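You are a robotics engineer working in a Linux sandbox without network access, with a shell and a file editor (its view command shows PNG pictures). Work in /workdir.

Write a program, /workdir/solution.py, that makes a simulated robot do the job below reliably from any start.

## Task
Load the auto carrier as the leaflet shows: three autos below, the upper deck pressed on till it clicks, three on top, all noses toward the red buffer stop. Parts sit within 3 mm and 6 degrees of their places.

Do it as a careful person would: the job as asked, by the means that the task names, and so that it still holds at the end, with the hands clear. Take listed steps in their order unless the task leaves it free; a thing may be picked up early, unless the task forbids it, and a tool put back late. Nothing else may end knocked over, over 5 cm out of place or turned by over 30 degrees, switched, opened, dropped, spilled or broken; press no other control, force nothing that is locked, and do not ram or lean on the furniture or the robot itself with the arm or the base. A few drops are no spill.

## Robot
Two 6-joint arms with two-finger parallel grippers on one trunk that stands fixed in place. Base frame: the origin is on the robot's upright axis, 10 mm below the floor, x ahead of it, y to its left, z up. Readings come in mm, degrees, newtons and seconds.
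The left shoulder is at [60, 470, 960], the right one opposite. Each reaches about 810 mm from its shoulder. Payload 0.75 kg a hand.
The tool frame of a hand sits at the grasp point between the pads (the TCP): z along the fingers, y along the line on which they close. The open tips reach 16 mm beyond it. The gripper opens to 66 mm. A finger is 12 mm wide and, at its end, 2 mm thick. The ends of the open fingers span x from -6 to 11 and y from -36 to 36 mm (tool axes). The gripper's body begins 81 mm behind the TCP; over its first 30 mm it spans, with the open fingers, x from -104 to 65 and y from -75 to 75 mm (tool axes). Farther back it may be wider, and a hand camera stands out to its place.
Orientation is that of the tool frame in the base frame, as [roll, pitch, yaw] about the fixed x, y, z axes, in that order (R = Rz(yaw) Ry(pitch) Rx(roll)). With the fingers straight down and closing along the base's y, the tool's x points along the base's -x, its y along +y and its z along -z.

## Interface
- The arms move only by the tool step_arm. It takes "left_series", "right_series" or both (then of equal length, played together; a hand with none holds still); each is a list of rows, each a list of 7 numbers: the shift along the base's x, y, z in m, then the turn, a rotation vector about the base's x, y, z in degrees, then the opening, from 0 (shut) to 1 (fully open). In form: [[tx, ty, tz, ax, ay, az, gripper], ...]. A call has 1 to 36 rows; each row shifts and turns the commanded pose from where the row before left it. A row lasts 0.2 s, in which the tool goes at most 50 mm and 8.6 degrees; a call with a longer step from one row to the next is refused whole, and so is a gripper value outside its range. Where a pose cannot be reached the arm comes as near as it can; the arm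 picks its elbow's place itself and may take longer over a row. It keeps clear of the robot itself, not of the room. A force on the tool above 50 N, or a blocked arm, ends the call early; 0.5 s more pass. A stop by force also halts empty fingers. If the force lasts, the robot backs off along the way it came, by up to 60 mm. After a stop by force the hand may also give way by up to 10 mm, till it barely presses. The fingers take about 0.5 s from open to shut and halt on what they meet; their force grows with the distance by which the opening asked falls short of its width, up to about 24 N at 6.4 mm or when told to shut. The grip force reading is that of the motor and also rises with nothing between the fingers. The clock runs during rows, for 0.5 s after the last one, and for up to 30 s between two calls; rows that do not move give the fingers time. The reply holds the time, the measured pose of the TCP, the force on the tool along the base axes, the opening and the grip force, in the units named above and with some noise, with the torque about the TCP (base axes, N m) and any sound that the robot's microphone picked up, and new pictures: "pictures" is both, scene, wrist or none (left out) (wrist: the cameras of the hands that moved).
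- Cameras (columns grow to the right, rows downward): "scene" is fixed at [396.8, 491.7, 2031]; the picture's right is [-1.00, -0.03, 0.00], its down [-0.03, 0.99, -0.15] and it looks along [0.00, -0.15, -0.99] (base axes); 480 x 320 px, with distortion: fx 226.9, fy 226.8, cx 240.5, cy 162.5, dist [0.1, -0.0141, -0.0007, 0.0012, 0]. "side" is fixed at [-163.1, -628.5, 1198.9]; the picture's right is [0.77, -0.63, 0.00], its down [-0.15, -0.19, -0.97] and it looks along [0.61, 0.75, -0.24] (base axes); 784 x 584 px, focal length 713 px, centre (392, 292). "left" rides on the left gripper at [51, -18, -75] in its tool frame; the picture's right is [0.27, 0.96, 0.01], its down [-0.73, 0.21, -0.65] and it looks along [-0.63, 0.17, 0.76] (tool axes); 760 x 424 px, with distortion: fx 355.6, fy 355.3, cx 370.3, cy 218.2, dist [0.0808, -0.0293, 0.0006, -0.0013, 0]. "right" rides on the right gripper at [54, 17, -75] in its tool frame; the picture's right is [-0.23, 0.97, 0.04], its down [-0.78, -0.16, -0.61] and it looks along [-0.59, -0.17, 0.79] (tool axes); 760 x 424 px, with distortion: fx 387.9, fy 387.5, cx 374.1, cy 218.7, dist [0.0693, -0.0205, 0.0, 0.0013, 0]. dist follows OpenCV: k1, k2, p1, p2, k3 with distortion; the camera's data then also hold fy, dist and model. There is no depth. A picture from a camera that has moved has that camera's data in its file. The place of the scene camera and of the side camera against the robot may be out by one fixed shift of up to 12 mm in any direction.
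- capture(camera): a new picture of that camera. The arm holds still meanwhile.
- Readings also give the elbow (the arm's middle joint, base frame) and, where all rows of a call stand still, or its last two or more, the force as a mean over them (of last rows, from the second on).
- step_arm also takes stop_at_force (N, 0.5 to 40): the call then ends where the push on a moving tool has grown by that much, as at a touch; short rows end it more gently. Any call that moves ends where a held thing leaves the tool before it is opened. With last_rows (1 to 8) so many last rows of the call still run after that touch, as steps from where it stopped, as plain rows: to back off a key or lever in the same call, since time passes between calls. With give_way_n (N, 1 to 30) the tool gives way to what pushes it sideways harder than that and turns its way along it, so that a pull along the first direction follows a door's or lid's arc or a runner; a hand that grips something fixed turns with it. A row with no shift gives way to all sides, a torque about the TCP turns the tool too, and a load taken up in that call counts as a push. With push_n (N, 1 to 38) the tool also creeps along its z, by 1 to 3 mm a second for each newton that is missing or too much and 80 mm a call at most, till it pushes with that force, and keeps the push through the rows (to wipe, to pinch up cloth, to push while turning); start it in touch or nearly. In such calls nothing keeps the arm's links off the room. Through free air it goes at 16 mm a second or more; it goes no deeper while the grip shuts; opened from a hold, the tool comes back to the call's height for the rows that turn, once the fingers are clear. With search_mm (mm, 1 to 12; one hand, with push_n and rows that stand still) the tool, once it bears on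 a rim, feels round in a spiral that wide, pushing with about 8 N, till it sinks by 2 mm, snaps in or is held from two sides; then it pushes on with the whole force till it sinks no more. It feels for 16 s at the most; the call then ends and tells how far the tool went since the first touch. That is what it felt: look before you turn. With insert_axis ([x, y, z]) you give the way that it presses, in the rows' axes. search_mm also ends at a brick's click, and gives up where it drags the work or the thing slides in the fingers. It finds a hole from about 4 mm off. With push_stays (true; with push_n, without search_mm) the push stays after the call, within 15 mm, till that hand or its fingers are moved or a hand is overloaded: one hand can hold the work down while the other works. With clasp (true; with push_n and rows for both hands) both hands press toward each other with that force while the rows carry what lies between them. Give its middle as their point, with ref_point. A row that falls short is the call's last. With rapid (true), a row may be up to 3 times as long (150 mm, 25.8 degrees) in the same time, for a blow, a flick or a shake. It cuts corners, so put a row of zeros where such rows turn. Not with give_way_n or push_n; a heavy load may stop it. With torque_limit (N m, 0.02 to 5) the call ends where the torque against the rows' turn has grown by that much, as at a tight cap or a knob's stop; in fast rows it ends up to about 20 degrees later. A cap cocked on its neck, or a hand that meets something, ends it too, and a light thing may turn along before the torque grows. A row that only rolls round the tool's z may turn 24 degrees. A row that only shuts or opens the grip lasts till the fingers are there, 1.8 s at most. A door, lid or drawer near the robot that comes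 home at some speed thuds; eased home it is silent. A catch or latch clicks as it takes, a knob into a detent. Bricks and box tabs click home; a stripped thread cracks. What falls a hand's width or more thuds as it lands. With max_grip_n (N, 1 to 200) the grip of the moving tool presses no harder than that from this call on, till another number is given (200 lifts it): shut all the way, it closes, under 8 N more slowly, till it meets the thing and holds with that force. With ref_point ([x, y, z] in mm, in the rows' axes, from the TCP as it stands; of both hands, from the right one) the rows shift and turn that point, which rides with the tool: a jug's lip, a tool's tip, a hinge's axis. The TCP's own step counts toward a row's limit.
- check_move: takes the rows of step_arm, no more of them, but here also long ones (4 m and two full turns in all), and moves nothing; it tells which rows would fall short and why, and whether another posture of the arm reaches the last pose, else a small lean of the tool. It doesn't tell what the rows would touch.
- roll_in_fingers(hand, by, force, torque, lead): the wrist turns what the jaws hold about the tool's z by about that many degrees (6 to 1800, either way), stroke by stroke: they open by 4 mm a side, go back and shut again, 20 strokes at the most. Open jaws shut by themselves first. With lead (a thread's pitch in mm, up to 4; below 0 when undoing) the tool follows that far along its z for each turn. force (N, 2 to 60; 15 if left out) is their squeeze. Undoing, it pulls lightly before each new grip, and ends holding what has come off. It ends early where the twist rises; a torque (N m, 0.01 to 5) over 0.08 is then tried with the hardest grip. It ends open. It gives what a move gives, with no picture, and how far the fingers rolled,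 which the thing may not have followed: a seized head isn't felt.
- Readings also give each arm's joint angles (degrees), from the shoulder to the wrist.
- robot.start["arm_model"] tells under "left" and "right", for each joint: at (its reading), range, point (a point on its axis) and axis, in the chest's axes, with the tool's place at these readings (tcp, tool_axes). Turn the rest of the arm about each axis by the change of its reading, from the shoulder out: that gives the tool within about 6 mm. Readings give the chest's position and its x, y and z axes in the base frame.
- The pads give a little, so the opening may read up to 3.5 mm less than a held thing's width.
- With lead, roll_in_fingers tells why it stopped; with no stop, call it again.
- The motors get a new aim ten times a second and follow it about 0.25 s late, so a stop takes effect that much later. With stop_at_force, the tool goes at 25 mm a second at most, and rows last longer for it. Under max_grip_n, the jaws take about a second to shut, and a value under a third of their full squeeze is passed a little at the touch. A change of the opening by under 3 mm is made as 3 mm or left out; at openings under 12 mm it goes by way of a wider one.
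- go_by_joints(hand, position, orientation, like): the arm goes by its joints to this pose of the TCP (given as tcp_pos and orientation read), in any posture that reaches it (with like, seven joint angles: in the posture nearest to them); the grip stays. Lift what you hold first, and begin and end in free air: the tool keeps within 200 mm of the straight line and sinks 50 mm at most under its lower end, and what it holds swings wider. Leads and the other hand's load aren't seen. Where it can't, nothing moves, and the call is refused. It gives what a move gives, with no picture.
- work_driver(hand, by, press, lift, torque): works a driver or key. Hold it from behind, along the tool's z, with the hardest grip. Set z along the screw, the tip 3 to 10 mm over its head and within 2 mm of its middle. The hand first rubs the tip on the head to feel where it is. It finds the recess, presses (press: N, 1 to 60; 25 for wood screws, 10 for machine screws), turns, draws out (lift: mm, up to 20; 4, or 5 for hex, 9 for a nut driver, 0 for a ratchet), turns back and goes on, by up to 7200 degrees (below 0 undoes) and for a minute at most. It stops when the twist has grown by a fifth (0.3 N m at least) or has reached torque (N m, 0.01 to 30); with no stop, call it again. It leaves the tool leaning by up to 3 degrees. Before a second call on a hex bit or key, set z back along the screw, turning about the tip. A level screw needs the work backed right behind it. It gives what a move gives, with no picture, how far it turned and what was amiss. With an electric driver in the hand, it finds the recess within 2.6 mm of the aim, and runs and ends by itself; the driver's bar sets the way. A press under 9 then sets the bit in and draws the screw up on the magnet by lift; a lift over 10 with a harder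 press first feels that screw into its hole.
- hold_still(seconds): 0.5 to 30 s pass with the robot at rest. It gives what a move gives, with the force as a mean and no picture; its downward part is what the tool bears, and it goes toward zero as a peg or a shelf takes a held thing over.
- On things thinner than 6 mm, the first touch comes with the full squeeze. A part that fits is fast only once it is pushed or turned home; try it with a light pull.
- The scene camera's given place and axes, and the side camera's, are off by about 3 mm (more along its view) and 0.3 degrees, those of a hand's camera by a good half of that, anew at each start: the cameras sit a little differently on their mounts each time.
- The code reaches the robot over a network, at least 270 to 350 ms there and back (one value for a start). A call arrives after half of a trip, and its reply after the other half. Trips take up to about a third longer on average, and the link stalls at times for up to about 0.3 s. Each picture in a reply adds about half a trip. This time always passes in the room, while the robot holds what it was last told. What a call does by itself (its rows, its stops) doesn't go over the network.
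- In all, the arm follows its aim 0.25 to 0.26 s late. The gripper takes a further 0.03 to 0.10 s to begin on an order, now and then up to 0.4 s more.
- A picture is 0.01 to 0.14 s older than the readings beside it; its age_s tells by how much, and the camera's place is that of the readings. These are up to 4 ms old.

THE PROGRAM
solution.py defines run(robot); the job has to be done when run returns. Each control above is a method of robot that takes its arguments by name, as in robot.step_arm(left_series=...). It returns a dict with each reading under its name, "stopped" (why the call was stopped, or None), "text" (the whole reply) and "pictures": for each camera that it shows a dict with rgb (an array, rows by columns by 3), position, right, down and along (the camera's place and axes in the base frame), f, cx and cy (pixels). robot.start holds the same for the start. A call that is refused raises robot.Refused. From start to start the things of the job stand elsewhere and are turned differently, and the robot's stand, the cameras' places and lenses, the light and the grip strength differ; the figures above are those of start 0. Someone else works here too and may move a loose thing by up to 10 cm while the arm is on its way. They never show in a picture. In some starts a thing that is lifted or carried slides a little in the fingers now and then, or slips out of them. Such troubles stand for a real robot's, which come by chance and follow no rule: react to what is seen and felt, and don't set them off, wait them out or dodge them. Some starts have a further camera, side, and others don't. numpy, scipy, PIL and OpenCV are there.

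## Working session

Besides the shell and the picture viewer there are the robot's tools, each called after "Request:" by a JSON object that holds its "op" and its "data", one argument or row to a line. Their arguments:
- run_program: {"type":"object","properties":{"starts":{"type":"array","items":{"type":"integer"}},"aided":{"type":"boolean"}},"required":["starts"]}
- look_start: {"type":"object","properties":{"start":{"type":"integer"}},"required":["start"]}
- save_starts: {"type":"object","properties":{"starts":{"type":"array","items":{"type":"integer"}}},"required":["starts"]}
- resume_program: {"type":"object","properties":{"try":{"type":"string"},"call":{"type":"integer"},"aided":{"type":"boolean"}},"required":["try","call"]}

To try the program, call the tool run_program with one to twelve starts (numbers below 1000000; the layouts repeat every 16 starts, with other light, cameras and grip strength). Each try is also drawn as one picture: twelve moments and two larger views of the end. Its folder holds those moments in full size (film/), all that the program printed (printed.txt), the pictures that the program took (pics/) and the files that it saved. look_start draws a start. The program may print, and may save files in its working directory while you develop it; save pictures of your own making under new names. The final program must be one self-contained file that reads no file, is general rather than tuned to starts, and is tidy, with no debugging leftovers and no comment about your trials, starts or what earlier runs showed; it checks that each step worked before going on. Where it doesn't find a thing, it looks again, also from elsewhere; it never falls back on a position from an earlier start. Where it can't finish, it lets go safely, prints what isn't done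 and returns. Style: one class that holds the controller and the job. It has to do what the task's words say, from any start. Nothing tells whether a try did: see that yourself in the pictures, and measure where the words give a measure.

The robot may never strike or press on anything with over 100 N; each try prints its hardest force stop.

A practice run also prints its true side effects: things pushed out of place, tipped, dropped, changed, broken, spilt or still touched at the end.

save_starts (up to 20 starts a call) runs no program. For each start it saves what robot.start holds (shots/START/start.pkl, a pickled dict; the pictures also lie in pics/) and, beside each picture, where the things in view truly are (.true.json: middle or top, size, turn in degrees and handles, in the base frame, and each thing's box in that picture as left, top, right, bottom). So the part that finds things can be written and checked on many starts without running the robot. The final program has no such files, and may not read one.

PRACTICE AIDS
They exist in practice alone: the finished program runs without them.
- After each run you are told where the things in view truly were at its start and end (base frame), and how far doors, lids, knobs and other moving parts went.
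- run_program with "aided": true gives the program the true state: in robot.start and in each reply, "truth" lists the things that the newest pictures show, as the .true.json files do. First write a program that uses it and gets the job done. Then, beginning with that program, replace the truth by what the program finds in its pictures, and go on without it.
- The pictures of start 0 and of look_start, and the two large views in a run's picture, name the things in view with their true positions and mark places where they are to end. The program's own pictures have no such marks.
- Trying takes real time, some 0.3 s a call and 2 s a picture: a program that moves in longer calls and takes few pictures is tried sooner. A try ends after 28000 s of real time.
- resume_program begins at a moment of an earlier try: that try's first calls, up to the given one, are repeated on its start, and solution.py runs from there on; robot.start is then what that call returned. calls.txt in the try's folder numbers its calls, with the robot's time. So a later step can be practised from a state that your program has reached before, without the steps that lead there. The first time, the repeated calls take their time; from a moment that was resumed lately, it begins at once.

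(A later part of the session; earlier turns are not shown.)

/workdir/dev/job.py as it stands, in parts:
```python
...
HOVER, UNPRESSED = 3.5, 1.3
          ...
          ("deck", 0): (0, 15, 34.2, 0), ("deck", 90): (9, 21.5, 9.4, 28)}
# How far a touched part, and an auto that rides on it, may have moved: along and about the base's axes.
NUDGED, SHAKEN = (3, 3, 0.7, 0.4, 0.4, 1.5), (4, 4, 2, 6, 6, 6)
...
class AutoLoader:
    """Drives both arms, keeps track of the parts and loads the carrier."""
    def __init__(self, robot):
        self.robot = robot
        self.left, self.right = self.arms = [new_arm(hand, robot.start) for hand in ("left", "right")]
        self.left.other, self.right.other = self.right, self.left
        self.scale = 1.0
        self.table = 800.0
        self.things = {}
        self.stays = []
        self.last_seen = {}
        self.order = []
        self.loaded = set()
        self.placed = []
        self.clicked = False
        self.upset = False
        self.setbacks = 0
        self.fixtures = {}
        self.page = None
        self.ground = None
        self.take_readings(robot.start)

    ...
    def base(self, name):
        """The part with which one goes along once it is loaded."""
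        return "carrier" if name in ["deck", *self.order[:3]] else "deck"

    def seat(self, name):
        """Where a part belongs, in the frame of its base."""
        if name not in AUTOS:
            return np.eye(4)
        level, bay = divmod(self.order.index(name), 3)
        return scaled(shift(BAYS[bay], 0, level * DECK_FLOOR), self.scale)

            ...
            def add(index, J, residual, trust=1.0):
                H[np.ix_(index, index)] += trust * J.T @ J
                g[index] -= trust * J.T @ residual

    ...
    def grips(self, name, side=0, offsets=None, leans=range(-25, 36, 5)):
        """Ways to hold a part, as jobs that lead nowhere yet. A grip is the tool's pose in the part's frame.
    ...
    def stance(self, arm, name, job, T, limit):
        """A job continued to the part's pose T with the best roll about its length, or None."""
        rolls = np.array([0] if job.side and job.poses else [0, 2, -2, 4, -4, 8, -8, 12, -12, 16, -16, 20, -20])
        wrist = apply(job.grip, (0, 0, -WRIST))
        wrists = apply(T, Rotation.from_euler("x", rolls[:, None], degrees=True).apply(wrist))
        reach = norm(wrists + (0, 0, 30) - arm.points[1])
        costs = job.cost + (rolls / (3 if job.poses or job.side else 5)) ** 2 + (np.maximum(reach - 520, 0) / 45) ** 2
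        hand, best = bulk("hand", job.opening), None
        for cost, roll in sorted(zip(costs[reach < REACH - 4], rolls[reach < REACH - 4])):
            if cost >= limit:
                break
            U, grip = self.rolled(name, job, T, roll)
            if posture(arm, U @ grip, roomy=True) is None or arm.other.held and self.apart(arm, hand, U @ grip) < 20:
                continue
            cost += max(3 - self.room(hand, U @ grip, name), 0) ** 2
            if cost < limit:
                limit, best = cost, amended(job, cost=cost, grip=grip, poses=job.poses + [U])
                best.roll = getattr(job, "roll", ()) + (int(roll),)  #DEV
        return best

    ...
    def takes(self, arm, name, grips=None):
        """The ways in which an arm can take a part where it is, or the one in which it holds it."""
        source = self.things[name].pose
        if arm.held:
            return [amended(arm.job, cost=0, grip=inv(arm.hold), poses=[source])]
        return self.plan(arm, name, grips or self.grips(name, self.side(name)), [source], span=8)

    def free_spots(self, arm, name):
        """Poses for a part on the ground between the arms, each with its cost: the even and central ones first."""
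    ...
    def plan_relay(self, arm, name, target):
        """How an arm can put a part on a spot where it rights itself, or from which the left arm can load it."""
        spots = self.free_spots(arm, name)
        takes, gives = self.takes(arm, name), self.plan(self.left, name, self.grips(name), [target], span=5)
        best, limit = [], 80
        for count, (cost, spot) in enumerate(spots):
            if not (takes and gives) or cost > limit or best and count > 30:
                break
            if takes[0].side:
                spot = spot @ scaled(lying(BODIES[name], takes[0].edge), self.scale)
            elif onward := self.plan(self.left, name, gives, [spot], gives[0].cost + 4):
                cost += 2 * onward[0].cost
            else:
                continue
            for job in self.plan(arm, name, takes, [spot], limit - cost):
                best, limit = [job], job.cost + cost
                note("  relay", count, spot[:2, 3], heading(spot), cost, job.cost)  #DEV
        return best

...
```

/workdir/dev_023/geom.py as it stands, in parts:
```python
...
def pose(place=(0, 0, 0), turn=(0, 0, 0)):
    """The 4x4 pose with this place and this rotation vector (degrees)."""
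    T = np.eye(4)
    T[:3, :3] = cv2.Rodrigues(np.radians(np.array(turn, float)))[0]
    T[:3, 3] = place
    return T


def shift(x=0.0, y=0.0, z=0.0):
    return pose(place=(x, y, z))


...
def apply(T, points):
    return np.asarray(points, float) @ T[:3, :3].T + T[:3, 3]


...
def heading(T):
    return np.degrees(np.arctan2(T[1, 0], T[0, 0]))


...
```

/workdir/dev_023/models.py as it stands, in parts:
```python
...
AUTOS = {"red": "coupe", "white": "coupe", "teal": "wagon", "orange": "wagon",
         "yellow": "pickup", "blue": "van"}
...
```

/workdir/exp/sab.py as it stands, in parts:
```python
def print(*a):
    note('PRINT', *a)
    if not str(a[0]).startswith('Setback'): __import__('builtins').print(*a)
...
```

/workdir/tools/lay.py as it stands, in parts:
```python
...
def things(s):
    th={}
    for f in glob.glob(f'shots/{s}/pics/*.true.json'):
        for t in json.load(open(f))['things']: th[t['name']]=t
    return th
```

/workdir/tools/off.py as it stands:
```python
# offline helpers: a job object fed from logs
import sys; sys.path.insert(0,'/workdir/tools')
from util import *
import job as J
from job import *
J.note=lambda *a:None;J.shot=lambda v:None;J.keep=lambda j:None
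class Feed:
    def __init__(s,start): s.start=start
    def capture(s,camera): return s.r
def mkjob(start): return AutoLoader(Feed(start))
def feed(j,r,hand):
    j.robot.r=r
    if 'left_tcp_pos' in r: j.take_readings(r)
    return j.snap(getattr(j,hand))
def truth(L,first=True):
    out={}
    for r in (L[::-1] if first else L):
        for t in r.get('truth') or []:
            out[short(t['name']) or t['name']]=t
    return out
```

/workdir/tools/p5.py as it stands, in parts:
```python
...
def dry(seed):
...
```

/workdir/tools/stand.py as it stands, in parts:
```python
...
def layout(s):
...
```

```bash
cd /workdir; sed -n 1530,1830p solution.py
```

```text
        arm.hold = inv(self.tool(arm)) @ T
        arm.hold[1, 3] -= apply(arm.hold, tips(job.grip))[1]
        self.set_opening(arm, 0)
        if not -6 < arm.width - job.width < 1 + 3 * bool(job.side):
            self.set_opening(arm, min(max(arm.width + 8, job.opening), OPEN))
            raise RuntimeError(f"the fingers missed the {title(name)}")
        arm.held, arm.job = name, job
        self.loaded.discard(name)
        if arm.other.held:
            self.relax(arm.other)
            self.let_go(arm.other)
            self.park(arm.other)

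    def check_hold(self, view):
        """Measure how the part sits in the fingers. That it has slid is believed only of a much better fit."""
        arm = view.arm
        T = true_camera(arm, view.joints)[1] @ arm.hold
        doubt, trust = ((3, 1, 0.4, 0.6, 0.6, 2), 1.5) if arm.held in AUTOS else ((3, 1, 2, 3, 5, 2), 1.1)
        fits = [self.match(view, arm.held, T, doubt, view.clear, 3)]
        fits[0].merit *= trust
        if fits[0].score * trust < 0.4:
            fits += [self.match(view, arm.held, T @ pose((x, 0, z), (0, pitch, 0)), (5, 1, 3, 3, 8, 2), view.clear, 5)
                     for x, z, pitch in product((-8, 0, 8), (0, -3), (-12, 0, 12))]
        found = max(fits, key=lambda found: found.merit)
        change = inv(T) @ self.in_base(view, found.pose)
        if found.score > 0.2:
            arm.hold = arm.hold @ change
            self.put(arm.held, T @ change)

    def let_go(self, arm):
        """Release the held part where it is, and draw the fingers clear of it."""
        arm.held = None
        self.set_opening(arm, arm.job.width + 9)
        T = self.tool(arm)
        way = (0, 0, 1) - T[2, 1] * T[:3, 1]
        self.drive(arm, raised(arm, shift(*32 * way / max(way[2], 0.3)) @ T, 0), pace=10)

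    def lower(self, arm):
        """Lower the held part till it is felt to rest, and release it."""
        top = self.tool(arm)
        height = apply(top @ arm.hold, self.scale * BODIES[arm.held].spots)[:, 2].min() - self.table
        for depth in np.arange(height + 3, 6, -6)[::-1]:
            self.drive(arm, shift(z=-depth) @ top, pace=4, free=False)
            if gap(top, self.tool(arm))[2] > 2.2 - depth:
                break
        self.relax(arm)
        self.let_go(arm)

    def set_down(self, arm, spot):
        """Put the held part on the table or the board."""
        name = arm.held
        self.travel(arm, shift(z=29) @ spot @ inv(arm.hold))
        self.check_hold(self.snap(arm))
        self.drive(arm, shift(z=10) @ spot @ inv(arm.hold))
        self.lower(arm)
        if arm.job.side:
            self.forget(name)

    def lay_aside(self, arm):
        """Put the held part on a free spot, or else back where it was taken."""
        for limit, (_, spot) in product((8, 30), self.free_spots(arm, arm.held)):
            for job in self.plan(arm, arm.held, self.takes(arm, arm.held), [spot], limit):
                return self.set_down(arm, job.poses[1])
        return self.set_down(arm, arm.job.poses[0])

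    def hold_out(self, arm, spot):
        """Bring the held part to a pose in the air."""
        self.travel(arm, spot @ inv(arm.hold))
        self.check_hold(self.snap(arm))
        self.drive(arm, spot @ inv(arm.hold))

    def follow(self, view, name):
        """A part's pose by a picture that may show too little of it for a fit. Its paints must then be in place."""
        T = self.sight(view, name)
        if T is None:
            T = self.things[name].pose
            if agreement(view, BODIES[name], self.in_view(view, T), self.unhidden(view, name, T)) < 0.34:
                self.forget(name)
                raise RuntimeError(f"the {name} is not where it was")
        return T

    def inspect(self, name, taken):
        """A close picture of a part that has been touched, in which it is found again."""
        view = self.look(self.left, self.spots(name), 165 if name in AUTOS else 220, taken)
        if self.sight(view, name, 130) is None:
            self.forget(name)
            raise RuntimeError(f"the {title(name)} is not where it was put")
        return view

    def place(self, arm, hover):
        """Release the held part at a pose just above its seat, which is given in the frame of its base."""
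        name, base = arm.held, self.base(arm.held)
        sink = 1.8 if name in AUTOS else 0.5

        def above(B, height):
            return shift(z=height) @ B @ hover @ inv(arm.hold)

        def miss(B):
            ends = np.array([(side * (17 if name in AUTOS else 108) * self.scale, 0, 0) for side in (1, -1)])
            off = apply(inv(B @ hover) @ self.tool(arm) @ arm.hold, ends) - ends
            return np.abs(off[:, :2]).max(0)

        self.placed.append(name)
        B = self.things[base].pose
        if name in AUTOS:
            self.travel(arm, raised(arm, above(B, 27), 0))
            view = self.snap(arm)
        else:
            asides = [(z / 50 + abs(y) / 80, above(B, z) @ shift(x, y))
                      for x, y, z in product((0, -30), (-90, -65, 65, 90), (37, 60, 90))]
            view = self.vantage(arm, self.spots(base), [aside for aside in asides if akin(arm, aside[1], above(B, 0))])
        self.check_hold(view)
        B = self.follow(view, base)
        self.drive(arm, above(B, 25), above(B, 10))
        for attempt in range(8):
            if not self.settle(arm, above(B, 4.5 - sink), (1, 0.6, 1.5, 1, 1, 0.6)):
                raise RuntimeError(f"something keeps the {title(name)} from its seat")
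            view = self.snap(arm)
            self.check_hold(view)
            B = self.follow(view, base) if name in AUTOS else B
            tolerance = np.multiply((1.6 if name in AUTOS else 1.2, 1), 1 + attempt / 8)
            if np.all(miss(B) < tolerance) or attempt == 7:
                self.drive(arm, above(B, -sink), pace=4, free=False)
                if np.all(miss(B) < tolerance) or self.clicked and name == "deck":
                    break
                if name == "deck" and miss(B).max() > 3.5:
                    self.nudge(base)
                    raise RuntimeError("the deck has dragged on the carrier")
        self.let_go(arm)
        self.nudge(base)

    def press_deck(self):
        """Push on the middle of the deck with shut fingers, harder and harder, till it clicks."""
        arm, deck = self.left, self.things["deck"].pose
        ways = [Record(cost=(lean / 3) ** 2, grip=hand_pose((0, 0, DECK_FLOOR * self.scale), flip, lean),
                       side=0, lift=0, opening=0, poses=[]) for flip in (0, 180) for lean in range(-15, 16, 5)]
        for way in self.plan(arm, "deck", ways, [deck])[:1]:
            self.travel(arm, raised(arm, shift(z=45) @ deck @ way.grip, 0))
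            touch = self.follow(self.snap(arm), "deck") @ way.grip
            arm.opening = 0
            self.drive(arm, shift(z=20) @ touch, pace=8)
            if not self.settle(arm, shift(z=7) @ touch, (3, 2, 3, 3, 3, 3)):
                raise RuntimeError("something keeps the fingers from the deck")
            for force in (8, 16, 23, 30, 35, 38):
                self.send(arm, [np.zeros(6)] * 10, push_n=force)
                if self.clicked:
                    break
            arm.command = arm.command @ shift(z=7 + force)
            doubt_play(arm)
            self.drive(arm, shift(z=30) @ touch, pace=8)

    # ------------------------------------------------------------- steps

    def stray(self, name):
        """By how many tolerances a part is off its seat; at least two while it has not been seen there.

        The tolerances lie well within the job's, and widen a little for a part that was placed again.
        """
        thing, target = self.things[name], self.things[self.base(name)].pose @ self.seat(name)
        if name in (self.left.held, self.right.held):
            return np.inf
        if name in AUTOS:
            body, tolerance = shift(z=6), (2.6, 2.6, 12, 7, 4, 2.7)
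        else:
            body, tolerance = shift(z=DECK_FLOOR), (3.3, 3.3, 3, 6, 1.3, 0.75)
            target = facing(target, thing.pose) @ shift(z=UNPRESSED)
        T, target = thing.pose @ body, target @ body
        off = twist(inv(target) @ (slid(T, thing.sightings[-1].eye, target[2, 3]) if thing.sightings else T))
        off[2] = T[2, 3] - target[2, 3]
        leeway = min(0.92 + 0.08 * self.placed.count(name), 1.3)
        return max(norm(off / tolerance) / leeway, 0 if thing.sightings else 2)

    def seated(self, name):
        """Whether a part is in its seat. While that is in doubt, pictures from other sides decide."""
        views = []
        while 1 < (stray := self.stray(name)) < 5 and len(views) < 3:
            view = self.inspect(name, views)
            if name in AUTOS:
                self.follow(view, self.base(name))
        return stray <= 1

    def advance(self, name):
        """Take a part one stage nearer to its seat. The left arm loads; the right one brings things to it.

        Before the deck goes on, and after a placing was broken off, the autos already on the base must be in place.
        """
        (left, right), base = self.arms, self.base(name)
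        B = self.things[base].pose
        target = B @ self.seat(name) @ shift(z=HOVER)
        takes = {arm.hand: self.takes(arm, name) for arm in self.arms}
        helper = min(self.arms, key=lambda arm: (not arm.held, takes[arm.hand][0].cost if takes[arm.hand] else np.inf))
        relayed = name in AUTOS or self.side(name)
        direct, detour = [], []
        if not self.side(name) and right.held not in AUTOS:
            direct = self.plan(left, name, takes["left"], [target] if name in AUTOS else [target, target @ turn(z=180)])
        if not direct or direct[0].cost > 6 and not (left.held or right.held):
            if not relayed:
                helper, detour = right, [] if left.held else self.plan_handover()
            elif not direct or helper is right:
                detour = self.plan_relay(helper, name, target)
        if not direct + detour:
            raise RuntimeError(f"there is no way to take the {title(name)}")
        arm, job = (helper, detour[0]) if detour else (left, direct[0])
        to_check = [auto for auto in self.order if auto in self.riders(base, B)] if arm.held or name == "deck" else []
        if not arm.held:
            self.pick(arm, name, job)
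        if detour:
            (self.set_down if relayed else self.hold_out)(arm, job.poses[1])
        elif all(auto in self.things and self.seated(auto) for auto in to_check):
            self.place(arm, inv(B) @ job.poses[1])
        else:
            self.lay_aside(arm)
            self.load_level(to_check)

    def attempt(self, step, *arguments):
        """What a step reports, or None if it meets with a setback."""
        try:
            return step(*arguments)
        except (*TROUBLES, self.robot.Refused) as setback:
            print(f"Setback: {setback}.")
            self.upset = True
            self.setbacks += 1
            return None

    def persist(self, step, tries, failure):
        """Repeat a step till it reports that its aim is reached."""
        for _ in range(tries):
            if self.attempt(step):
                self.setbacks = 0
                return
        raise TimeoutError(failure)

    def load(self, name):
        """Bring a part into its seat, from wherever it is."""
        def step():
            self.locate(self.base(name))
            self.locate(name)
            return name == "deck" and self.clicked or self.seated(name) or self.advance(name)

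        self.persist(step, 14, f"the {title(name)} could not be put in its place")
        self.loaded.add(name)

    def load_level(self, names):
        """Load these autos, and see that all of them are still in their bays."""
        for _ in range(6):
            for name in names:
                self.load(name)
            if all(self.things[name].sightings for name in names):
                return
        raise TimeoutError(f"the autos do not stay in their bays on the {self.base(names[0])}")

    def fit_deck(self):
        """Set the deck into its sockets and press it home. From then on the carrier goes where the deck goes."""
        def step():
            self.load("deck")
            self.loaded.remove("deck")
            self.press_deck()
            self.put("deck", self.things["deck"].pose, NUDGED if self.clicked else (5,) * 6)
            self.inspect("deck", [])
            if not self.clicked:
                self.advance("deck")
            return self.clicked

        self.clicked = False
        self.persist(step, 5, "the deck does not click into place")
        self.loaded.add("carrier")
        self.put("deck", facing(self.things["deck"].pose, self.things["carrier"].pose), (2, 2, 2, 1, 1, 1))

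    def work(self):
        steps = ["the autos below", "the upper deck", "the autos on top"]
        try:
            self.order = self.read_leaflet()
            self.survey_table()
            self.load_level(self.order[:3])
            steps.pop(0)
            self.fit_deck()
            steps.pop(0)
            self.load_level(self.order[3:])
            print("The carrier is loaded.")
        except (*TROUBLES, TimeoutError, self.robot.Refused) as failure:
            print(f"Stopped, as {failure}. Not done: {', '.join(steps)}.")
        for arm in self.arms:
            self.withdraw(arm)

    def withdraw(self, arm):
        """Put down whatever the hand still holds, and take it clear."""
        for put_down in (self.lay_aside, self.lower):
            if arm.held:
                self.attempt(put_down, arm)
        self.attempt(self.open_wide, arm)
        self.attempt(self.park, arm)


def run(robot):
    AutoLoader(robot).work()
```

```bash
cd /workdir; cat > tools/p6.py <<'E'
import sys; sys.path.insert(0,'/workdir/tools')
import p5
from p5 import *
plan=J.AutoLoader.plan
adv=J.AutoLoader.advance
def advance(self,name):
    B=self.things[self.base(name)].pose;target=B@self.seat(name)@shift(z=HOVER)
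    tk={a.hand:self.takes(a,name) for a in self.arms}
    d=self.plan(self.left,name,tk['left'],[target]);g=self.plan(self.left,name,self.grips(name),[target])
    T=self.things[name].pose
    print(name,T[:2,3].round(),round(heading(T)),{h:round(t[0].cost,1) if t else None for h,t in tk.items()},'direct',[round(x.cost,1) for x in d[:1]],'give',[round(x.cost,1) for x in g[:1]],flush=True)
    return adv(self,name)
J.AutoLoader.advance=advance
for s in eval(sys.argv[1]): dry(s)
E
timeout 560 python3 tools/p6.py [156]; grep -n "def advance" -A36 dev/job.py; nproc
```

```text
red [ 477. -174.] 104 {'left': None, 'right': np.float64(0.0)} direct [] give [np.float64(2.3)]
red [512.  -6.] 0 {'left': np.float64(3.1), 'right': np.float64(2.6)} direct [np.float64(6.0)] give [np.float64(2.3)]
red [512.  -6.] 0 {'left': np.float64(3.1), 'right': np.float64(2.6)} direct [np.float64(6.0)] give [np.float64(2.3)]
red [512.  -6.] 0 {'left': np.float64(3.1), 'right': np.float64(2.6)} direct [np.float64(6.0)] give [np.float64(2.3)]
red [512.  -6.] 0 {'left': np.float64(3.1), 'right': np.float64(2.6)} direct [np.float64(6.0)] give [np.float64(2.3)]
red [512.  -6.] 0 {'left': np.float64(3.1), 'right': np.float64(2.6)} direct [np.float64(6.0)] give [np.float64(2.3)]
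red [512.  -6.] 0 {'left': np.float64(3.1), 'right': np.float64(2.6)} direct [np.float64(6.0)] give [np.float64(2.3)]
red [512.  -6.] 0 {'left': np.float64(3.1), 'right': np.float64(2.6)} direct [np.float64(6.0)] give [np.float64(2.3)]
red [512.  -6.] 0 {'left': np.float64(3.1), 'right': np.float64(2.6)} direct [np.float64(6.0)] give [np.float64(2.3)]
red [512.  -6.] 0 {'left': np.float64(3.1), 'right': np.float64(2.6)} direct [np.float64(6.0)] give [np.float64(2.3)]
red [512.  -6.] 0 {'left': np.float64(3.1), 'right': np.float64(2.6)} direct [np.float64(6.0)] give [np.float64(2.3)]
red [512.  -6.] 0 {'left': np.float64(3.1), 'right': np.float64(2.6)} direct [np.float64(6.0)] give [np.float64(2.3)]
red [512.  -6.] 0 {'left': np.float64(3.1), 'right': np.float64(2.6)} direct [np.float64(6.0)] give [np.float64(2.3)]
red [512.  -6.] 0 {'left': np.float64(3.1), 'right': np.float64(2.6)} direct [np.float64(6.0)] give [np.float64(2.3)]
156 FAIL C 505 120 48 D 540 -197 -104 r:red r:red r:red r:red r:red r:red r:red r:red r:red r:red r:red r:red r:red r:red
914:    def advance(self, name):
915-        """Take a part one stage nearer to its seat. The left arm loads; the right one brings things to it.
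916-
917-        Before the deck goes on, and after a placing was broken off, the autos already on the base must be in place.
918-        """
919-        (left, right), base = self.arms, self.base(name)
920-        B = self.things[base].pose
921-        target = B @ self.seat(name) @ shift(z=HOVER)
922-        takes = {arm.hand: self.takes(arm, name) for arm in self.arms}
923-        helper = min(self.arms, key=lambda arm: (not arm.held, takes[arm.hand][0].cost if takes[arm.hand] else np.inf))
924-        relayed = name in AUTOS or self.side(name)
925-        direct, detour = [], []
926-        if not self.side(name) and right.held not in AUTOS:
927-            direct = self.plan(left, name, takes["left"], [target] if name in AUTOS else [target, target @ turn(z=180)])
928-        if not direct or direct[0].cost > 6 and not (left.held or right.held):
929-            if not relayed:
930-                helper, detour = right, [] if left.held else self.plan_handover()
931-            elif not direct or helper is right:
932-                detour = self.plan_relay(helper, name, target)
933-        if not direct + detour:
934-            raise RuntimeError(f"there is no way to take the {title(name)}")
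935-        arm, job = (helper, detour[0]) if detour else (left, direct[0])
936-        to_check = [auto for auto in self.order if auto in self.riders(base, B)] if arm.held or name == "deck" else []
937-        if not arm.held:
938-            self.pick(arm, name, job)
939-        if detour:
940-            (self.set_down if relayed else self.hold_out)(arm, job.poses[1])
941-        elif all(auto in self.things and self.seated(auto) for auto in to_check):
942-            self.place(arm, inv(B) @ job.poses[1])
943-        else:
944-            self.lay_aside(arm)
945-            self.load_level(to_check)
946-
947-    def attempt(self, step, *arguments):
948-        """What a step reports, or None if it meets with a setback."""
949-        try:
950-            return step(*arguments)
2
```

```bash
cd /workdir; cp -r dev dev_024; cp solution.py dev_024/solution_024.py
python3 - <<'E'
p='dev/job.py';s=open(p).read()
a="""        if not direct or direct[0].cost > 6 and not (left.held or right.held):
"""
b="""        if not direct or direct[0].cost > 6 and not (left.held or right.held or name in self.brought):
"""
assert s.count(a)==1;s=s.replace(a,b)
a="""            (self.set_down if relayed else self.hold_out)(arm, job.poses[1])
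"""
assert s.count(a)==1;s=s.replace(a,a+"            self.brought.add(name)\n")
a="""        self.placed = []
"""
assert s.count(a)==1;s=s.replace(a,"        self.brought = set()\n"+a)
a="""        Before the deck goes on, and after a placing was broken off,"""
assert s.count(a)==1;s=s.replace(a,"        A part that the left arm can load, if only awkwardly, is brought to it once at the most.\n"+a)
open(p,'w').write(s)
E
python3 tools/build.py final; diff solution.py dev_024/solution_024.py; head -30 tools/stand.py; timeout 500 python3 tools/p5.py [156]
```

```text
861d860
<         self.brought = set()
1715d1713
<         A part that the left arm can load, if only awkwardly, is brought to it once at the most.
1727c1725
<         if not direct or direct[0].cost > 6 and not (left.held or right.held or name in self.brought):
---
>         if not direct or direct[0].cost > 6 and not (left.held or right.held):
1740d1737
<             self.brought.add(name)
from off import *
f='tools/stands.pkl'
if not os.path.exists(f):
    R={}
    for s in range(16):
        th=things(s);th.update(things(s+16) if 'model auto transporter' not in th else {})
        t=th.get('model auto transporter')
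        if not t and s<12:
            t=truth(pickle.load(open(f'runs/008_start{s}/log.pkl','rb'))).get('model auto transporter')
        if t: R[s]=(*t['centre'][:2],t['yaw'])
    pickle.dump(R,open(f,'wb'))
STANDS=pickle.load(open(f,'rb'))
STAND=shape([('red',slab(0,0,110,19,70,129)),('red',slab(0,0,124,45,0,55))])
def layout(s):
    st=pickle.load(open(f'shots/{s}/start.pkl','rb'));j=mkjob(st)
    d={short(n):t for n,t in things(s).items() if short(n)}
    j.scale=d['carrier']['size'][0]/300
    j.table=true_pose(d['carrier'],j.scale)[2,3]-33*j.scale
    for n,t in d.items(): j.put(n,true_pose(t,j.scale))
    j.stand=s%16 in STANDS and (STAND,pose((*STANDS[s%16][:2],j.table),(0,0,STANDS[s%16][2])))
    return j
156 OK C 505 120 48 D 540 -197 -104 r:red l:red r:ora l:ora r:yel l:yel r:dec l:dec r:blu l:blu r:whi l:whi r:tea l:tea
```

```bash
cd /workdir
python3 - <<'E'
p='dev/job.py';s=open(p).read()
def rep(a,b):
    global s
    assert s.count(a)==1,a;s=s.replace(a,b)
rep("name in self.brought","name == self.brought")
rep("self.brought.add(name)","self.brought = name")
rep("self.brought = set()","self.brought = None")
rep("            self.setbacks += 1\n","            self.setbacks += 1\n            self.brought = None\n")
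rep("A part that the left arm can load, if only awkwardly, is brought to it once at the most.","A part that has just been brought is loaded from where it is, even if that is awkward.")
open(p,'w').write(s)
E
python3 tools/build.py final; diff solution.py dev_024/solution_024.py; awk 'length>120' solution.py | wc -l; python3 -m py_compile solution.py; timeout 500 python3 tools/p5.py [156]
OMP_NUM_THREADS=1 nohup python3 tools/p5.py "range(157,330)" > /tmp/a4 2>&1 &
OMP_NUM_THREADS=1 nohup python3 tools/p5.py "range(330,500)" > /tmp/a5 2>&1 &
```

```text
861d860
<         self.brought = None
1715d1713
<         A part that has just been brought is loaded from where it is, even if that is awkward.
1727c1725
<         if not direct or direct[0].cost > 6 and not (left.held or right.held or name == self.brought):
---
>         if not direct or direct[0].cost > 6 and not (left.held or right.held):
1740d1737
<             self.brought = name
1755d1751
<             self.brought = None
0
156 OK C 505 120 48 D 540 -197 -104 r:red l:red r:ora l:ora r:yel l:yel r:dec l:dec r:blu l:blu r:whi l:whi r:tea l:tea
```

```bash
sleep 570; cat /tmp/a4 /tmp/a5 | grep -c OK; grep -hE "FAIL|!|Error" /tmp/a4 /tmp/a5
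```

```text
61
332 FAIL C 518 196 -107 D 577 -86 109 !there is no way to take the red coupe
333 OK C 522 271 32 D 608 15 105 !there is no way to take the red coupe r:red(20) l:red l:ora l:yel l:dec r:blu l:blu l:whi l:tea
```

```bash
cd /workdir; timeout 560 python3 tools/p6.py [332,333]; python3 - <<'E'
import sys; sys.path.insert(0,'tools')
from stand import *
for s in range(16):
    j=layout(s);b=things(s)['board of autos']
    print(s,'C',j.things['carrier'].pose[:2,3].round(),round(heading(j.things['carrier'].pose)),'D',j.things['deck'].pose[:2,3].round(),round(heading(j.things['deck'].pose)),'B',b['centre'][:2],b['yaw'],'maxx',max(round(j.things[n].pose[0,3]) for n in AUTOS))
E
```

```text
red [ 517. -136.] 93 {'left': None, 'right': np.float64(0.3)} direct [] give [np.float64(0.6)]
red [ 517. -136.] 93 {'left': None, 'right': np.float64(0.3)} direct [] give [np.float64(0.6)]
red [ 517. -136.] 93 {'left': None, 'right': np.float64(0.5)} direct [] give [np.float64(0.6)]
red [ 517. -136.] 93 {'left': None, 'right': np.float64(0.9)} direct [] give [np.float64(0.7)]
red [ 517. -136.] 93 {'left': None, 'right': np.float64(0.4)} direct [] give [np.float64(0.9)]
red [ 517. -136.] 93 {'left': None, 'right': np.float64(1.4)} direct [] give [np.float64(1.0)]
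red [ 517. -136.] 93 {'left': None, 'right': np.float64(1.4)} direct [] give [np.float64(1.0)]
red [ 517. -136.] 93 {'left': None, 'right': np.float64(1.4)} direct [] give [np.float64(1.6)]
red [ 517. -136.] 93 {'left': None, 'right': np.float64(1.7)} direct [] give [np.float64(0.9)]
red [ 517. -136.] 93 {'left': None, 'right': np.float64(2.3)} direct [] give [np.float64(0.9)]
red [ 517. -136.] 93 {'left': None, 'right': np.float64(0.5)} direct [] give [np.float64(0.6)]
red [ 517. -136.] 93 {'left': None, 'right': np.float64(1.8)} direct [] give [np.float64(1.3)]
red [ 517. -136.] 93 {'left': None, 'right': np.float64(0.3)} direct [] give [np.float64(0.7)]
red [ 517. -136.] 93 {'left': None, 'right': np.float64(2.0)} direct [] give [np.float64(1.6)]
332 FAIL C 518 196 -107 D 577 -86 109 !there is no way to take the red coupe
red [589. -90.] -55 {'left': None, 'right': np.float64(18.0)} direct [] give [np.float64(0.3)]
red [589. -90.] -55 {'left': None, 'right': np.float64(18.0)} direct [] give [np.float64(0.3)]
red [589. -90.] -55 {'left': None, 'right': np.float64(18.0)} direct [] give [np.float64(0.4)]
red [589. -90.] -55 {'left': None, 'right': np.float64(18.0)} direct [] give [np.float64(0.5)]
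red [589. -90.] -55 {'left': None, 'right': np.float64(18.1)} direct [] give [np.float64(0.5)]
red [589. -90.] -55 {'left': None, 'right': np.float64(18.2)} direct [] give [np.float64(0.6)]
red [589. -90.] -55 {'left': None, 'right': np.float64(18.2)} direct [] give [np.float64(0.6)]
red [589. -90.] -55 {'left': None, 'right': np.float64(19.2)} direct [] give [np.float64(1.6)]
red [524. -66.] -30 {'left': np.float64(4.7), 'right': np.float64(4.1)} direct [np.float64(4.8)] give [np.float64(1.6)]
orange [510.  90.] -52 {'left': np.float64(0.3), 'right': None} direct [np.float64(0.6)] give [np.float64(0.4)]
yellow [453.  72.] -104 {'left': np.float64(0.2), 'right': np.float64(2.5)} direct [np.float64(0.5)] give [np.float64(0.3)]
deck [609.  16.] 106 {'left': np.float64(8.5), 'right': None} direct [np.float64(11.9)] give [np.float64(0.0)]
blue [ 505. -108.] 149 {'left': np.float64(17.9), 'right': np.float64(1.1)} direct [np.float64(26.6)] give [np.float64(0.2)]
blue [452.  66.] -90 {'left': np.float64(0.1), 'right': np.float64(3.0)} direct [np.float64(0.4)] give [np.float64(0.2)]
white [476. -11.] -99 {'left': np.float64(2.4), 'right': np.float64(1.2)} direct [np.float64(2.5)] give [np.float64(0.3)]
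teal [539.   4.] -21 {'left': np.float64(2.2), 'right': np.float64(17.8)} direct [np.float64(2.2)] give [np.float64(0.2)]
333 OK C 522 271 32 D 608 15 105 !there is no way to take the red coupe r:red(20) l:red l:ora l:yel l:dec r:blu l:blu l:whi l:tea
0 C [455. 221.] -134 D [ 544. -156.] -71 B [468.0, -82.0] -81.0 maxx 478
1 C [538. 337.] -103 D [500.   0.] 93 B [439.0, -27.0] -85.0 maxx 453
2 C [468. 168.] -94 D [ 572. -147.] 100 B [511.0, -157.0] -80.0 maxx 519
3 C [518. 285.] -75 D [625. -61.] 99 B [558.0, -93.0] -86.0 maxx 566
4 C [413. 278.] 162 D [453. -78.] 78 B [390.0, -80.0] -101.0 maxx 400
5 C [474. 223.] 145 D [587. -83.] 99 B [529.0, -93.0] -81.0 maxx 541
6 C [417. 370.] -152 D [567. -37.] 93 B [504.0, -60.0] -93.0 maxx 512
7 C [447. 225.] 107 D [ 543. -175.] 104 B [474.0, -145.0] -87.0 maxx 473
8 C [393. 156.] 97 D [ 517. -227.] -81 B [440.0, -189.0] -76.0 maxx 482
9 C [468. 260.] 106 D [571. -90.] 105 B [517.0, -99.0] -80.0 maxx 521
10 C [501. 160.] 38 D [ 578. -192.] 93 B [524.0, -175.0] -82.0 maxx 534
11 C [450. 283.] -105 D [501. -34.] 78 B [420.0, -65.0] -93.0 maxx 428
12 C [491. 179.] -127 D [ 516. -129.] 99 B [456.0, -138.0] -81.0 maxx 460
13 C [466. 274.] -3 D [ 494. -115.] -105 B [409.0, -170.0] -95.0 maxx 425
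14 C [468. 225.] -5 D [482. -59.] -117 B [398.0, -120.0] -96.0 maxx 388
15 C [543. 137.] 21 D [ 514. -156.] -114 B [449.0, -136.0] -107.0 maxx 488
```

```bash
cd /workdir; cat > tools/p7.py <<'E'
import sys; sys.path.insert(0,'/workdir/tools')
import p5
from p5 import *
rel=J.AutoLoader.plan_relay
def plan_relay(self,arm,name,target):
    r=rel(self,arm,name,target)
    if r: return r
    spots=self.free_spots(arm,name)
    takes, gives = self.takes(arm, name), self.plan(self.left, name, self.grips(name), [target], span=5)
    print(len(spots),len(takes),len(gives))
    im=np.full((1300,800,3),255,np.uint8)
    px=lambda p:np.int32(np.c_[(p[:,0]-300)*2,(380-p[:,1])*2])
    cv2.polylines(im,[cv2.convexHull(px(self.spots(*self.things)))],True,(150,150,150))
    for n in self.things:
        cv2.polylines(im,[cv2.convexHull(px(self.spots(n)))],True,(0,0,0),2);cv2.putText(im,n,tuple(px(self.spots(n).mean(0)[None])[0].tolist()),0,.5,(0,0,0))
    for c,s in spots:
        L=self.plan(self.left,name,gives,[s]);R=self.plan(arm,name,takes,[s],80)
        print(round(c,1),s[:2,3].round(),round(heading(s)),'L',L and round(L[0].cost-gives[0].cost,1),'R',R and round(R[0].cost,1))
        a,b=px(apply(s,np.array([(0,0,0),(10,0,0)])))
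        cv2.line(im,tuple(a.tolist()),tuple(b.tolist()),(255*bool(L),0,255*bool(R)),2)
    cv2.imwrite('/tmp/rel.png',im)
    sys.exit()
J.AutoLoader.plan_relay=plan_relay
for s in eval(sys.argv[1]): dry(s)
E
timeout 560 python3 tools/p7.py [332] | head -90;  cat /tmp/a4 /tmp/a5 | grep -c OK; grep -hE "FAIL|!|Error" /tmp/a4 /tmp/a5
```

```text
14 204 173
7.9 [452. -90.] 30 L [] R 0.3
7.9 [452. -90.] -150 L [] R 2.0
8.0 [476. -90.] 0 L 43.3 R 0.4
8.0 [476. -90.] 180 L 44.0 R 2.6
8.1 [488. -90.] 150 L 5.1 R 2.6
8.1 [488. -90.] -30 L 6.0 R 1.1
8.5 [ 512. -114.] 120 L [] R 1.8
8.5 [ 512. -114.] -60 L [] R 3.8
8.6 [ 524. -102.] 90 L [] R 0.9
8.6 [ 524. -102.] -90 L [] R 5.2
10.9 [596. 186.] 60 L 13.4 R []
10.9 [596. 186.] -120 L 9.9 R []
10.9 [596. 186.] 90 L 2.3 R []
10.9 [596. 186.] -90 L 2.2 R []
71
332 FAIL C 518 196 -107 D 577 -86 109 !there is no way to take the red coupe
333 OK C 522 271 32 D 608 15 105 !there is no way to take the red coupe r:red(20) l:red l:ora l:yel l:dec r:blu l:blu l:whi l:tea
```

```bash
cd /workdir
python3 - <<'E'
p='dev/job.py';s=open(p).read()
def rep(a,b):
    global s
    assert s.count(a)==1,a;s=s.replace(a,b)
rep("gives, [spot], gives[0].cost + 4):","gives, [spot], gives[0].cost + 4 + 2 * self.setbacks):")
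open(p,'w').write(s)
E
python3 tools/build.py final; timeout 500 python3 tools/p5.py [332,333]; sleep 300; cat /tmp/a4 /tmp/a5 | grep -c OK; grep -hE "FAIL|!|Error" /tmp/a4 /tmp/a5
```

```text
332 OK C 518 196 -107 D 577 -86 109 !there is no way to take the red coupe r:red l:red r:ora l:ora r:yel l:yel r:dec l:dec r:blu l:blu r:whi l:whi r:tea l:tea
333 OK C 522 271 32 D 608 15 105 !there is no way to take the red coupe r:red(18) l:red l:ora l:yel l:dec r:blu l:blu l:whi l:tea
109
332 FAIL C 518 196 -107 D 577 -86 109 !there is no way to take the red coupe
333 OK C 522 271 32 D 608 15 105 !there is no way to take the red coupe r:red(20) l:red l:ora l:yel l:dec r:blu l:blu l:whi l:tea
```

```bash
sleep 575; cat /tmp/a4 /tmp/a5 | grep -c OK
```

```text
160
```

```bash
sleep 575; cat /tmp/a4 /tmp/a5 | grep -c OK
```

```text
221
```

```bash
sleep 575; cat /tmp/a4 /tmp/a5 | grep -c OK; grep -hE "FAIL|!|Error" /tmp/a4 /tmp/a5; pgrep -fc p5.py
```

```text
274
217 FAIL C 511 310 77 D 638 22 89 !there is no way to take the red coupe
222 FAIL C 508 307 11 D 609 -65 109 r:red l:red r:ora l:ora r:yel l:yel !there is no way to take the deck
332 FAIL C 518 196 -107 D 577 -86 109 !there is no way to take the red coupe
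333 OK C 522 271 32 D 608 15 105 !there is no way to take the red coupe r:red(20) l:red l:ora l:yel l:dec r:blu l:blu l:whi l:tea
402 FAIL C 523 267 71 D 634 -39 97 r:red l:red r:ora l:ora r:yel l:yel !there is no way to take the deck
423 FAIL C 547 246 -89 D 587 -181 -101 r:red l:red r:ora l:ora r:yel l:yel r:dec l:dec l:blu r:whi l:whi !there is no way to take the teal wagon
442 FAIL C 557 214 -48 D 571 -148 -113 r:red l:red r:ora l:ora r:yel l:yel r:dec l:dec l:blu r:whi l:whi !there is no way to take the teal wagon
2
```

```bash
cd /workdir; sed -i 's/round(t\[0\].cost,1)/float(round(t[0].cost,1))/; s/round(x.cost,1)/float(round(x.cost,1))/g' tools/p6.py; OMP_NUM_THREADS=1 timeout 575 python3 tools/p6.py [217,222,402,423,442] | cut -c1-170 | awk '{k=$1$2$3; if(k==p){n++}else{n=0}; p=k; if(n<2||n==13)print}'
```

```text
red [498. -66.] -131 {'left': None, 'right': 2.0} direct [] give [1.0]
red [498. -66.] -131 {'left': None, 'right': 2.0} direct [] give [1.0]
red [488. -54.] 180 {'left': 7.3, 'right': 1.9} direct [7.7] give [1.0]
orange [503.  -4.] -179 {'left': 3.1, 'right': 2.6} direct [3.8] give [1.0]
yellow [ 596. -138.] -126 {'left': None, 'right': 1.3} direct [] give [1.0]
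yellow [476.  -6.] -90 {'left': 1.7, 'right': 1.6} direct [2.1] give [1.0]
deck [639.  23.] 89 {'left': None, 'right': None} direct [] give [0.0]
deck [639.  23.] 89 {'left': None, 'right': None} direct [] give [0.0]
deck [639.  23.] 89 {'left': None, 'right': None} direct [] give [1.9]
217 FAIL C 511 310 77 D 638 22 89 !there is no way to take the red coupe r:red l:red l:ora r:yel l:yel !there is no way to take the deck
red [ 549. -116.] 93 {'left': None, 'right': 1.4} direct [] give [0.5]
red [428.  18.] 90 {'left': 0.6, 'right': 0.8} direct [0.9] give [0.5]
orange [ 490. -121.] -161 {'left': None, 'right': 0.3} direct [] give [0.4]
orange [428.  18.] -90 {'left': 0.3, 'right': 1.1} direct [0.6] give [0.4]
yellow [ 571. -177.] -147 {'left': None, 'right': 1.8} direct [] give [0.4]
yellow [428.  18.] -90 {'left': 0.3, 'right': 1.1} direct [0.6] give [0.4]
deck [610. -66.] 109 {'left': None, 'right': None} direct [] give [0.0]
deck [610. -66.] 109 {'left': None, 'right': None} direct [] give [0.0]
deck [610. -66.] 109 {'left': None, 'right': None} direct [] give [2.0]
222 FAIL C 508 307 11 D 609 -65 109 r:red l:red r:ora l:ora r:yel l:yel !there is no way to take the deck
red [ 510. -149.] -122 {'left': None, 'right': 0.3} direct [] give [1.1]
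red [452.  66.] -90 {'left': 0.1, 'right': 3.0} direct [1.2] give [1.1]
orange [504. -87.] -170 {'left': None, 'right': 0.6} direct [] give [1.0]
orange [452.  66.] -90 {'left': 0.1, 'right': 3.0} direct [1.1] give [1.0]
yellow [ 617. -205.] -117 {'left': None, 'right': 1.3} direct [] give [1.0]
yellow [452.  66.] -90 {'left': 0.1, 'right': 3.0} direct [1.1] give [1.0]
deck [635. -39.] 98 {'left': None, 'right': None} direct [] give [0.0]
deck [635. -39.] 98 {'left': None, 'right': None} direct [] give [0.0]
deck [635. -39.] 98 {'left': None, 'right': None} direct [] give [1.9]
402 FAIL C 523 267 71 D 634 -39 97 r:red l:red r:ora l:ora r:yel l:yel !there is no way to take the deck
red [ 482. -199.] 77 {'left': None, 'right': 0.0} direct [] give [1.1]
red [464.  54.] 90 {'left': 0.6, 'right': 2.7} direct [1.6] give [1.1]
orange [ 541. -106.] 105 {'left': None, 'right': 2.1} direct [] give [1.2]
orange [464.  54.] 90 {'left': 0.6, 'right': 2.7} direct [2.7] give [1.2]
yellow [ 530. -198.] 79 {'left': None, 'right': 0.2} direct [] give [1.7]
yellow [464.  90.] 90 {'left': 0.4, 'right': 5.0} direct [3.7] give [1.7]
deck [ 588. -182.] -101 {'left': None, 'right': 1.4} direct [] give [0.1]
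deck [400.   0.] -90 {'left': 1.2, 'right': 0.0} direct [1.2] give [0.1]
blue [474. -25.] 94 {'left': 2.2, 'right': 1.1} direct [3.7] give [0.7]
white [ 448. -103.] 101 {'left': 3.7, 'right': 0.0} direct [35.2] give [0.8]
white [464.  -6.] 0 {'left': 1.8, 'right': 1.4} direct [2.3] give [0.8]
teal [607. -29.] 141 {'left': None, 'right': None} direct [] give [1.4]
teal [607. -29.] 141 {'left': None, 'right': None} direct [] give [1.4]
teal [607. -29.] 141 {'left': None, 'right': None} direct [] give [3.4]
423 FAIL C 547 246 -89 D 587 -181 -101 r:red l:red r:ora l:ora r:yel l:yel r:dec l:dec l:blu r:whi l:whi !there is no way to take the teal wagon
red [ 464. -144.] 65 {'left': None, 'right': 0.0} direct [] give [1.1]
red [440.  42.] 90 {'left': 0.5, 'right': 1.7} direct [1.7] give [1.1]
orange [541. -64.] 93 {'left': 18.0, 'right': 2.5} direct [] give [1.2]
orange [452.  90.] 30 {'left': 0.3, 'right': 3.0} direct [1.4] give [1.2]
yellow [ 511. -153.] 67 {'left': None, 'right': 0.2} direct [] give [1.9]
yellow [452.  90.] 30 {'left': 0.3, 'right': 3.0} direct [2.0] give [1.9]
deck [ 571. -148.] -113 {'left': None, 'right': 1.1} direct [] give [0.1]
deck [400.   0.] -90 {'left': 1.2, 'right': 0.0} direct [1.2] give [0.1]
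blue [492.  29.] 82 {'left': 2.0, 'right': 2.4} direct [4.1] give [0.7]
white [450. -43.] 89 {'left': 2.3, 'right': 0.3} direct [] give [0.7]
white [452.  30.] 0 {'left': 0.6, 'right': 2.5} direct [1.2] give [0.7]
teal [621.  -2.] 129 {'left': None, 'right': None} direct [] give [1.8]
teal [621.  -2.] 129 {'left': None, 'right': None} direct [] give [1.8]
teal [621.  -2.] 129 {'left': None, 'right': None} direct [] give [3.8]
442 FAIL C 557 214 -48 D 571 -148 -113 r:red l:red r:ora l:ora r:yel l:yel r:dec l:dec l:blu r:whi l:whi !there is no way to take the teal wagon
```

```bash
cd /workdir; cat /tmp/a4 /tmp/a5 | grep -c OK; grep -hE "FAIL|!|Error" /tmp/a4 /tmp/a5 | cut -c1-200; pgrep -fc p5.py
python3 - <<'E'
p='dev/job.py';s=open(p).read()
def rep(a,b):
    global s
    assert s.count(a)==1,a;s=s.replace(a,b)
rep("rolls = np.array([0] if job.side and job.poses else [0, 2, -2, 4, -4, 8, -8, 12, -12, 16, -16, 20, -20])","rolls = np.array([0] if job.side and job.poses else ROLLS)")
rep("# How far a touched part,","# How far the hand may be rolled about a part's length, which lets the arm reach farther.\nROLLS = [0, 2, -2, 4, -4, 8, -8, 12, -12, 16, -16, 20, -20, 24, -24, 28, -28]\n# How far a touched part,")
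open(p,'w').write(s)
E
python3 tools/build.py final; OMP_NUM_THREADS=1 timeout 560 python3 tools/p5.py [217,222,402,423,442]; ls exp; cat exp/all.py; cat tools/tap.py
```

```text
296
217 FAIL C 511 310 77 D 638 22 89 !there is no way to take the red coupe
222 FAIL C 508 307 11 D 609 -65 109 r:red l:red r:ora l:ora r:yel l:yel !there is no way to take the deck
332 FAIL C 518 196 -107 D 577 -86 109 !there is no way to take the red coupe
333 OK C 522 271 32 D 608 15 105 !there is no way to take the red coupe r:red(20) l:red l:ora l:yel l:dec r:blu l:blu l:whi l:tea
402 FAIL C 523 267 71 D 634 -39 97 r:red l:red r:ora l:ora r:yel l:yel !there is no way to take the deck
423 FAIL C 547 246 -89 D 587 -181 -101 r:red l:red r:ora l:ora r:yel l:yel r:dec l:dec l:blu r:whi l:whi !there is no way to take the teal wagon
442 FAIL C 557 214 -48 D 571 -148 -113 r:red l:red r:ora l:ora r:yel l:yel r:dec l:dec l:blu r:whi l:whi !there is no way to take the teal wagon
2
217 OK C 511 310 77 D 638 22 89 !there is no way to take the red coupe r:red l:red l:ora r:yel l:yel r:dec(39) l:dec r:blu l:blu r:whi l:whi l:tea
222 OK C 508 307 11 D 609 -65 109 r:red l:red r:ora l:ora r:yel l:yel r:dec(24) l:dec r:blu l:blu r:whi l:whi r:tea l:tea
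402 OK C 523 267 71 D 634 -39 97 r:red l:red r:ora l:ora r:yel l:yel r:dec(25) l:dec r:blu l:blu r:whi l:whi r:tea l:tea
423 FAIL C 547 246 -89 D 587 -181 -101 r:red l:red r:ora l:ora r:yel l:yel r:dec l:dec l:blu r:whi l:whi !there is no way to take the teal wagon
442 FAIL C 557 214 -48 D 571 -148 -113 r:red l:red r:ora l:ora r:yel l:yel r:dec l:dec l:blu r:whi l:whi !there is no way to take the teal wagon
all.py
deck1.py
deck2.py
low.py
sab.py
survey.py
def print(*a):
    note('PRINT', *a)
    if not str(a[0]).startswith('Setback'): __import__('builtins').print(*a)
def main(robot):
    TAP.job = j = AutoLoader(robot)
    j.work()
# ---- BEGIN
import pickle, time, traceback
NOTES = []
TAP = Record(calls=[], views=None, shots={}, states={})
def keep(j):
    lens = [vars(a).pop('lens') for a in j.arms]
    TAP.states[len(TAP.calls)] = pickle.dumps({k: v for k, v in vars(j).items() if k not in ('robot', 'rough', 'fits')})
    j.left.lens, j.right.lens = lens
np.set_printoptions(suppress=True, precision=2, linewidth=220)
def note(*a):
    NOTES.append('%d ' % len(TAP.calls) + ' '.join('%.2f' % x if isinstance(x, (float, np.floating)) else str(x) for x in a))
def shot(view):
    view.call = len(TAP.calls)
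    TAP.shots[view.call] = (view.pose, view.fits)
    if TAP.views is not None: TAP.views.append(view)
def packed(reply):
    out = dict(reply); out['pictures'] = {}
    for k, v in (reply.get('pictures') or {}).items():
        j = cv2.imencode('.jpg', np.asarray(v['rgb'])[..., ::-1], [cv2.IMWRITE_JPEG_QUALITY, 96, cv2.IMWRITE_JPEG_SAMPLING_FACTOR, cv2.IMWRITE_JPEG_SAMPLING_FACTOR_444])[1]
        out['pictures'][k] = dict(v, rgb=j)
    return out
def unpacked(reply):
    return dict(reply, pictures={k: dict(v, rgb=np.ascontiguousarray(cv2.imdecode(v['rgb'], 1)[..., ::-1])) for k, v in reply['pictures'].items()})
class Tap:
    def __init__(s, robot):
        s.r = robot; s.Refused = robot.Refused; TAP.calls.clear(); NOTES.clear()
        s.first = packed(robot.start); s.start = unpacked(s.first)
    def __getattr__(s, name):
        def call(**kw):
            rep = packed(getattr(s.r, name)(**kw)); rep['call'] = (name, kw); TAP.calls.append(rep)
            return unpacked(rep)
        return call
def tapped(robot, main):
    t = Tap(robot); t0 = time.time(); c0 = time.process_time()
    try: main(t)
    except Exception: print(traceback.format_exc()[-90:]); note(traceback.format_exc())
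    finally:
        pickle.dump([t.first] + TAP.calls, open('log.pkl', 'wb')); pickle.dump((TAP.shots, TAP.states), open('dbg.pkl', 'wb')); open('notes.txt', 'w').write('\n'.join(NOTES) + '\n')
        print('calls', len(TAP.calls), 'pics', sum(bool(c['pictures']) for c in TAP.calls), 'real %.0f cpu %.0f' % (time.time() - t0, time.process_time() - c0))
```

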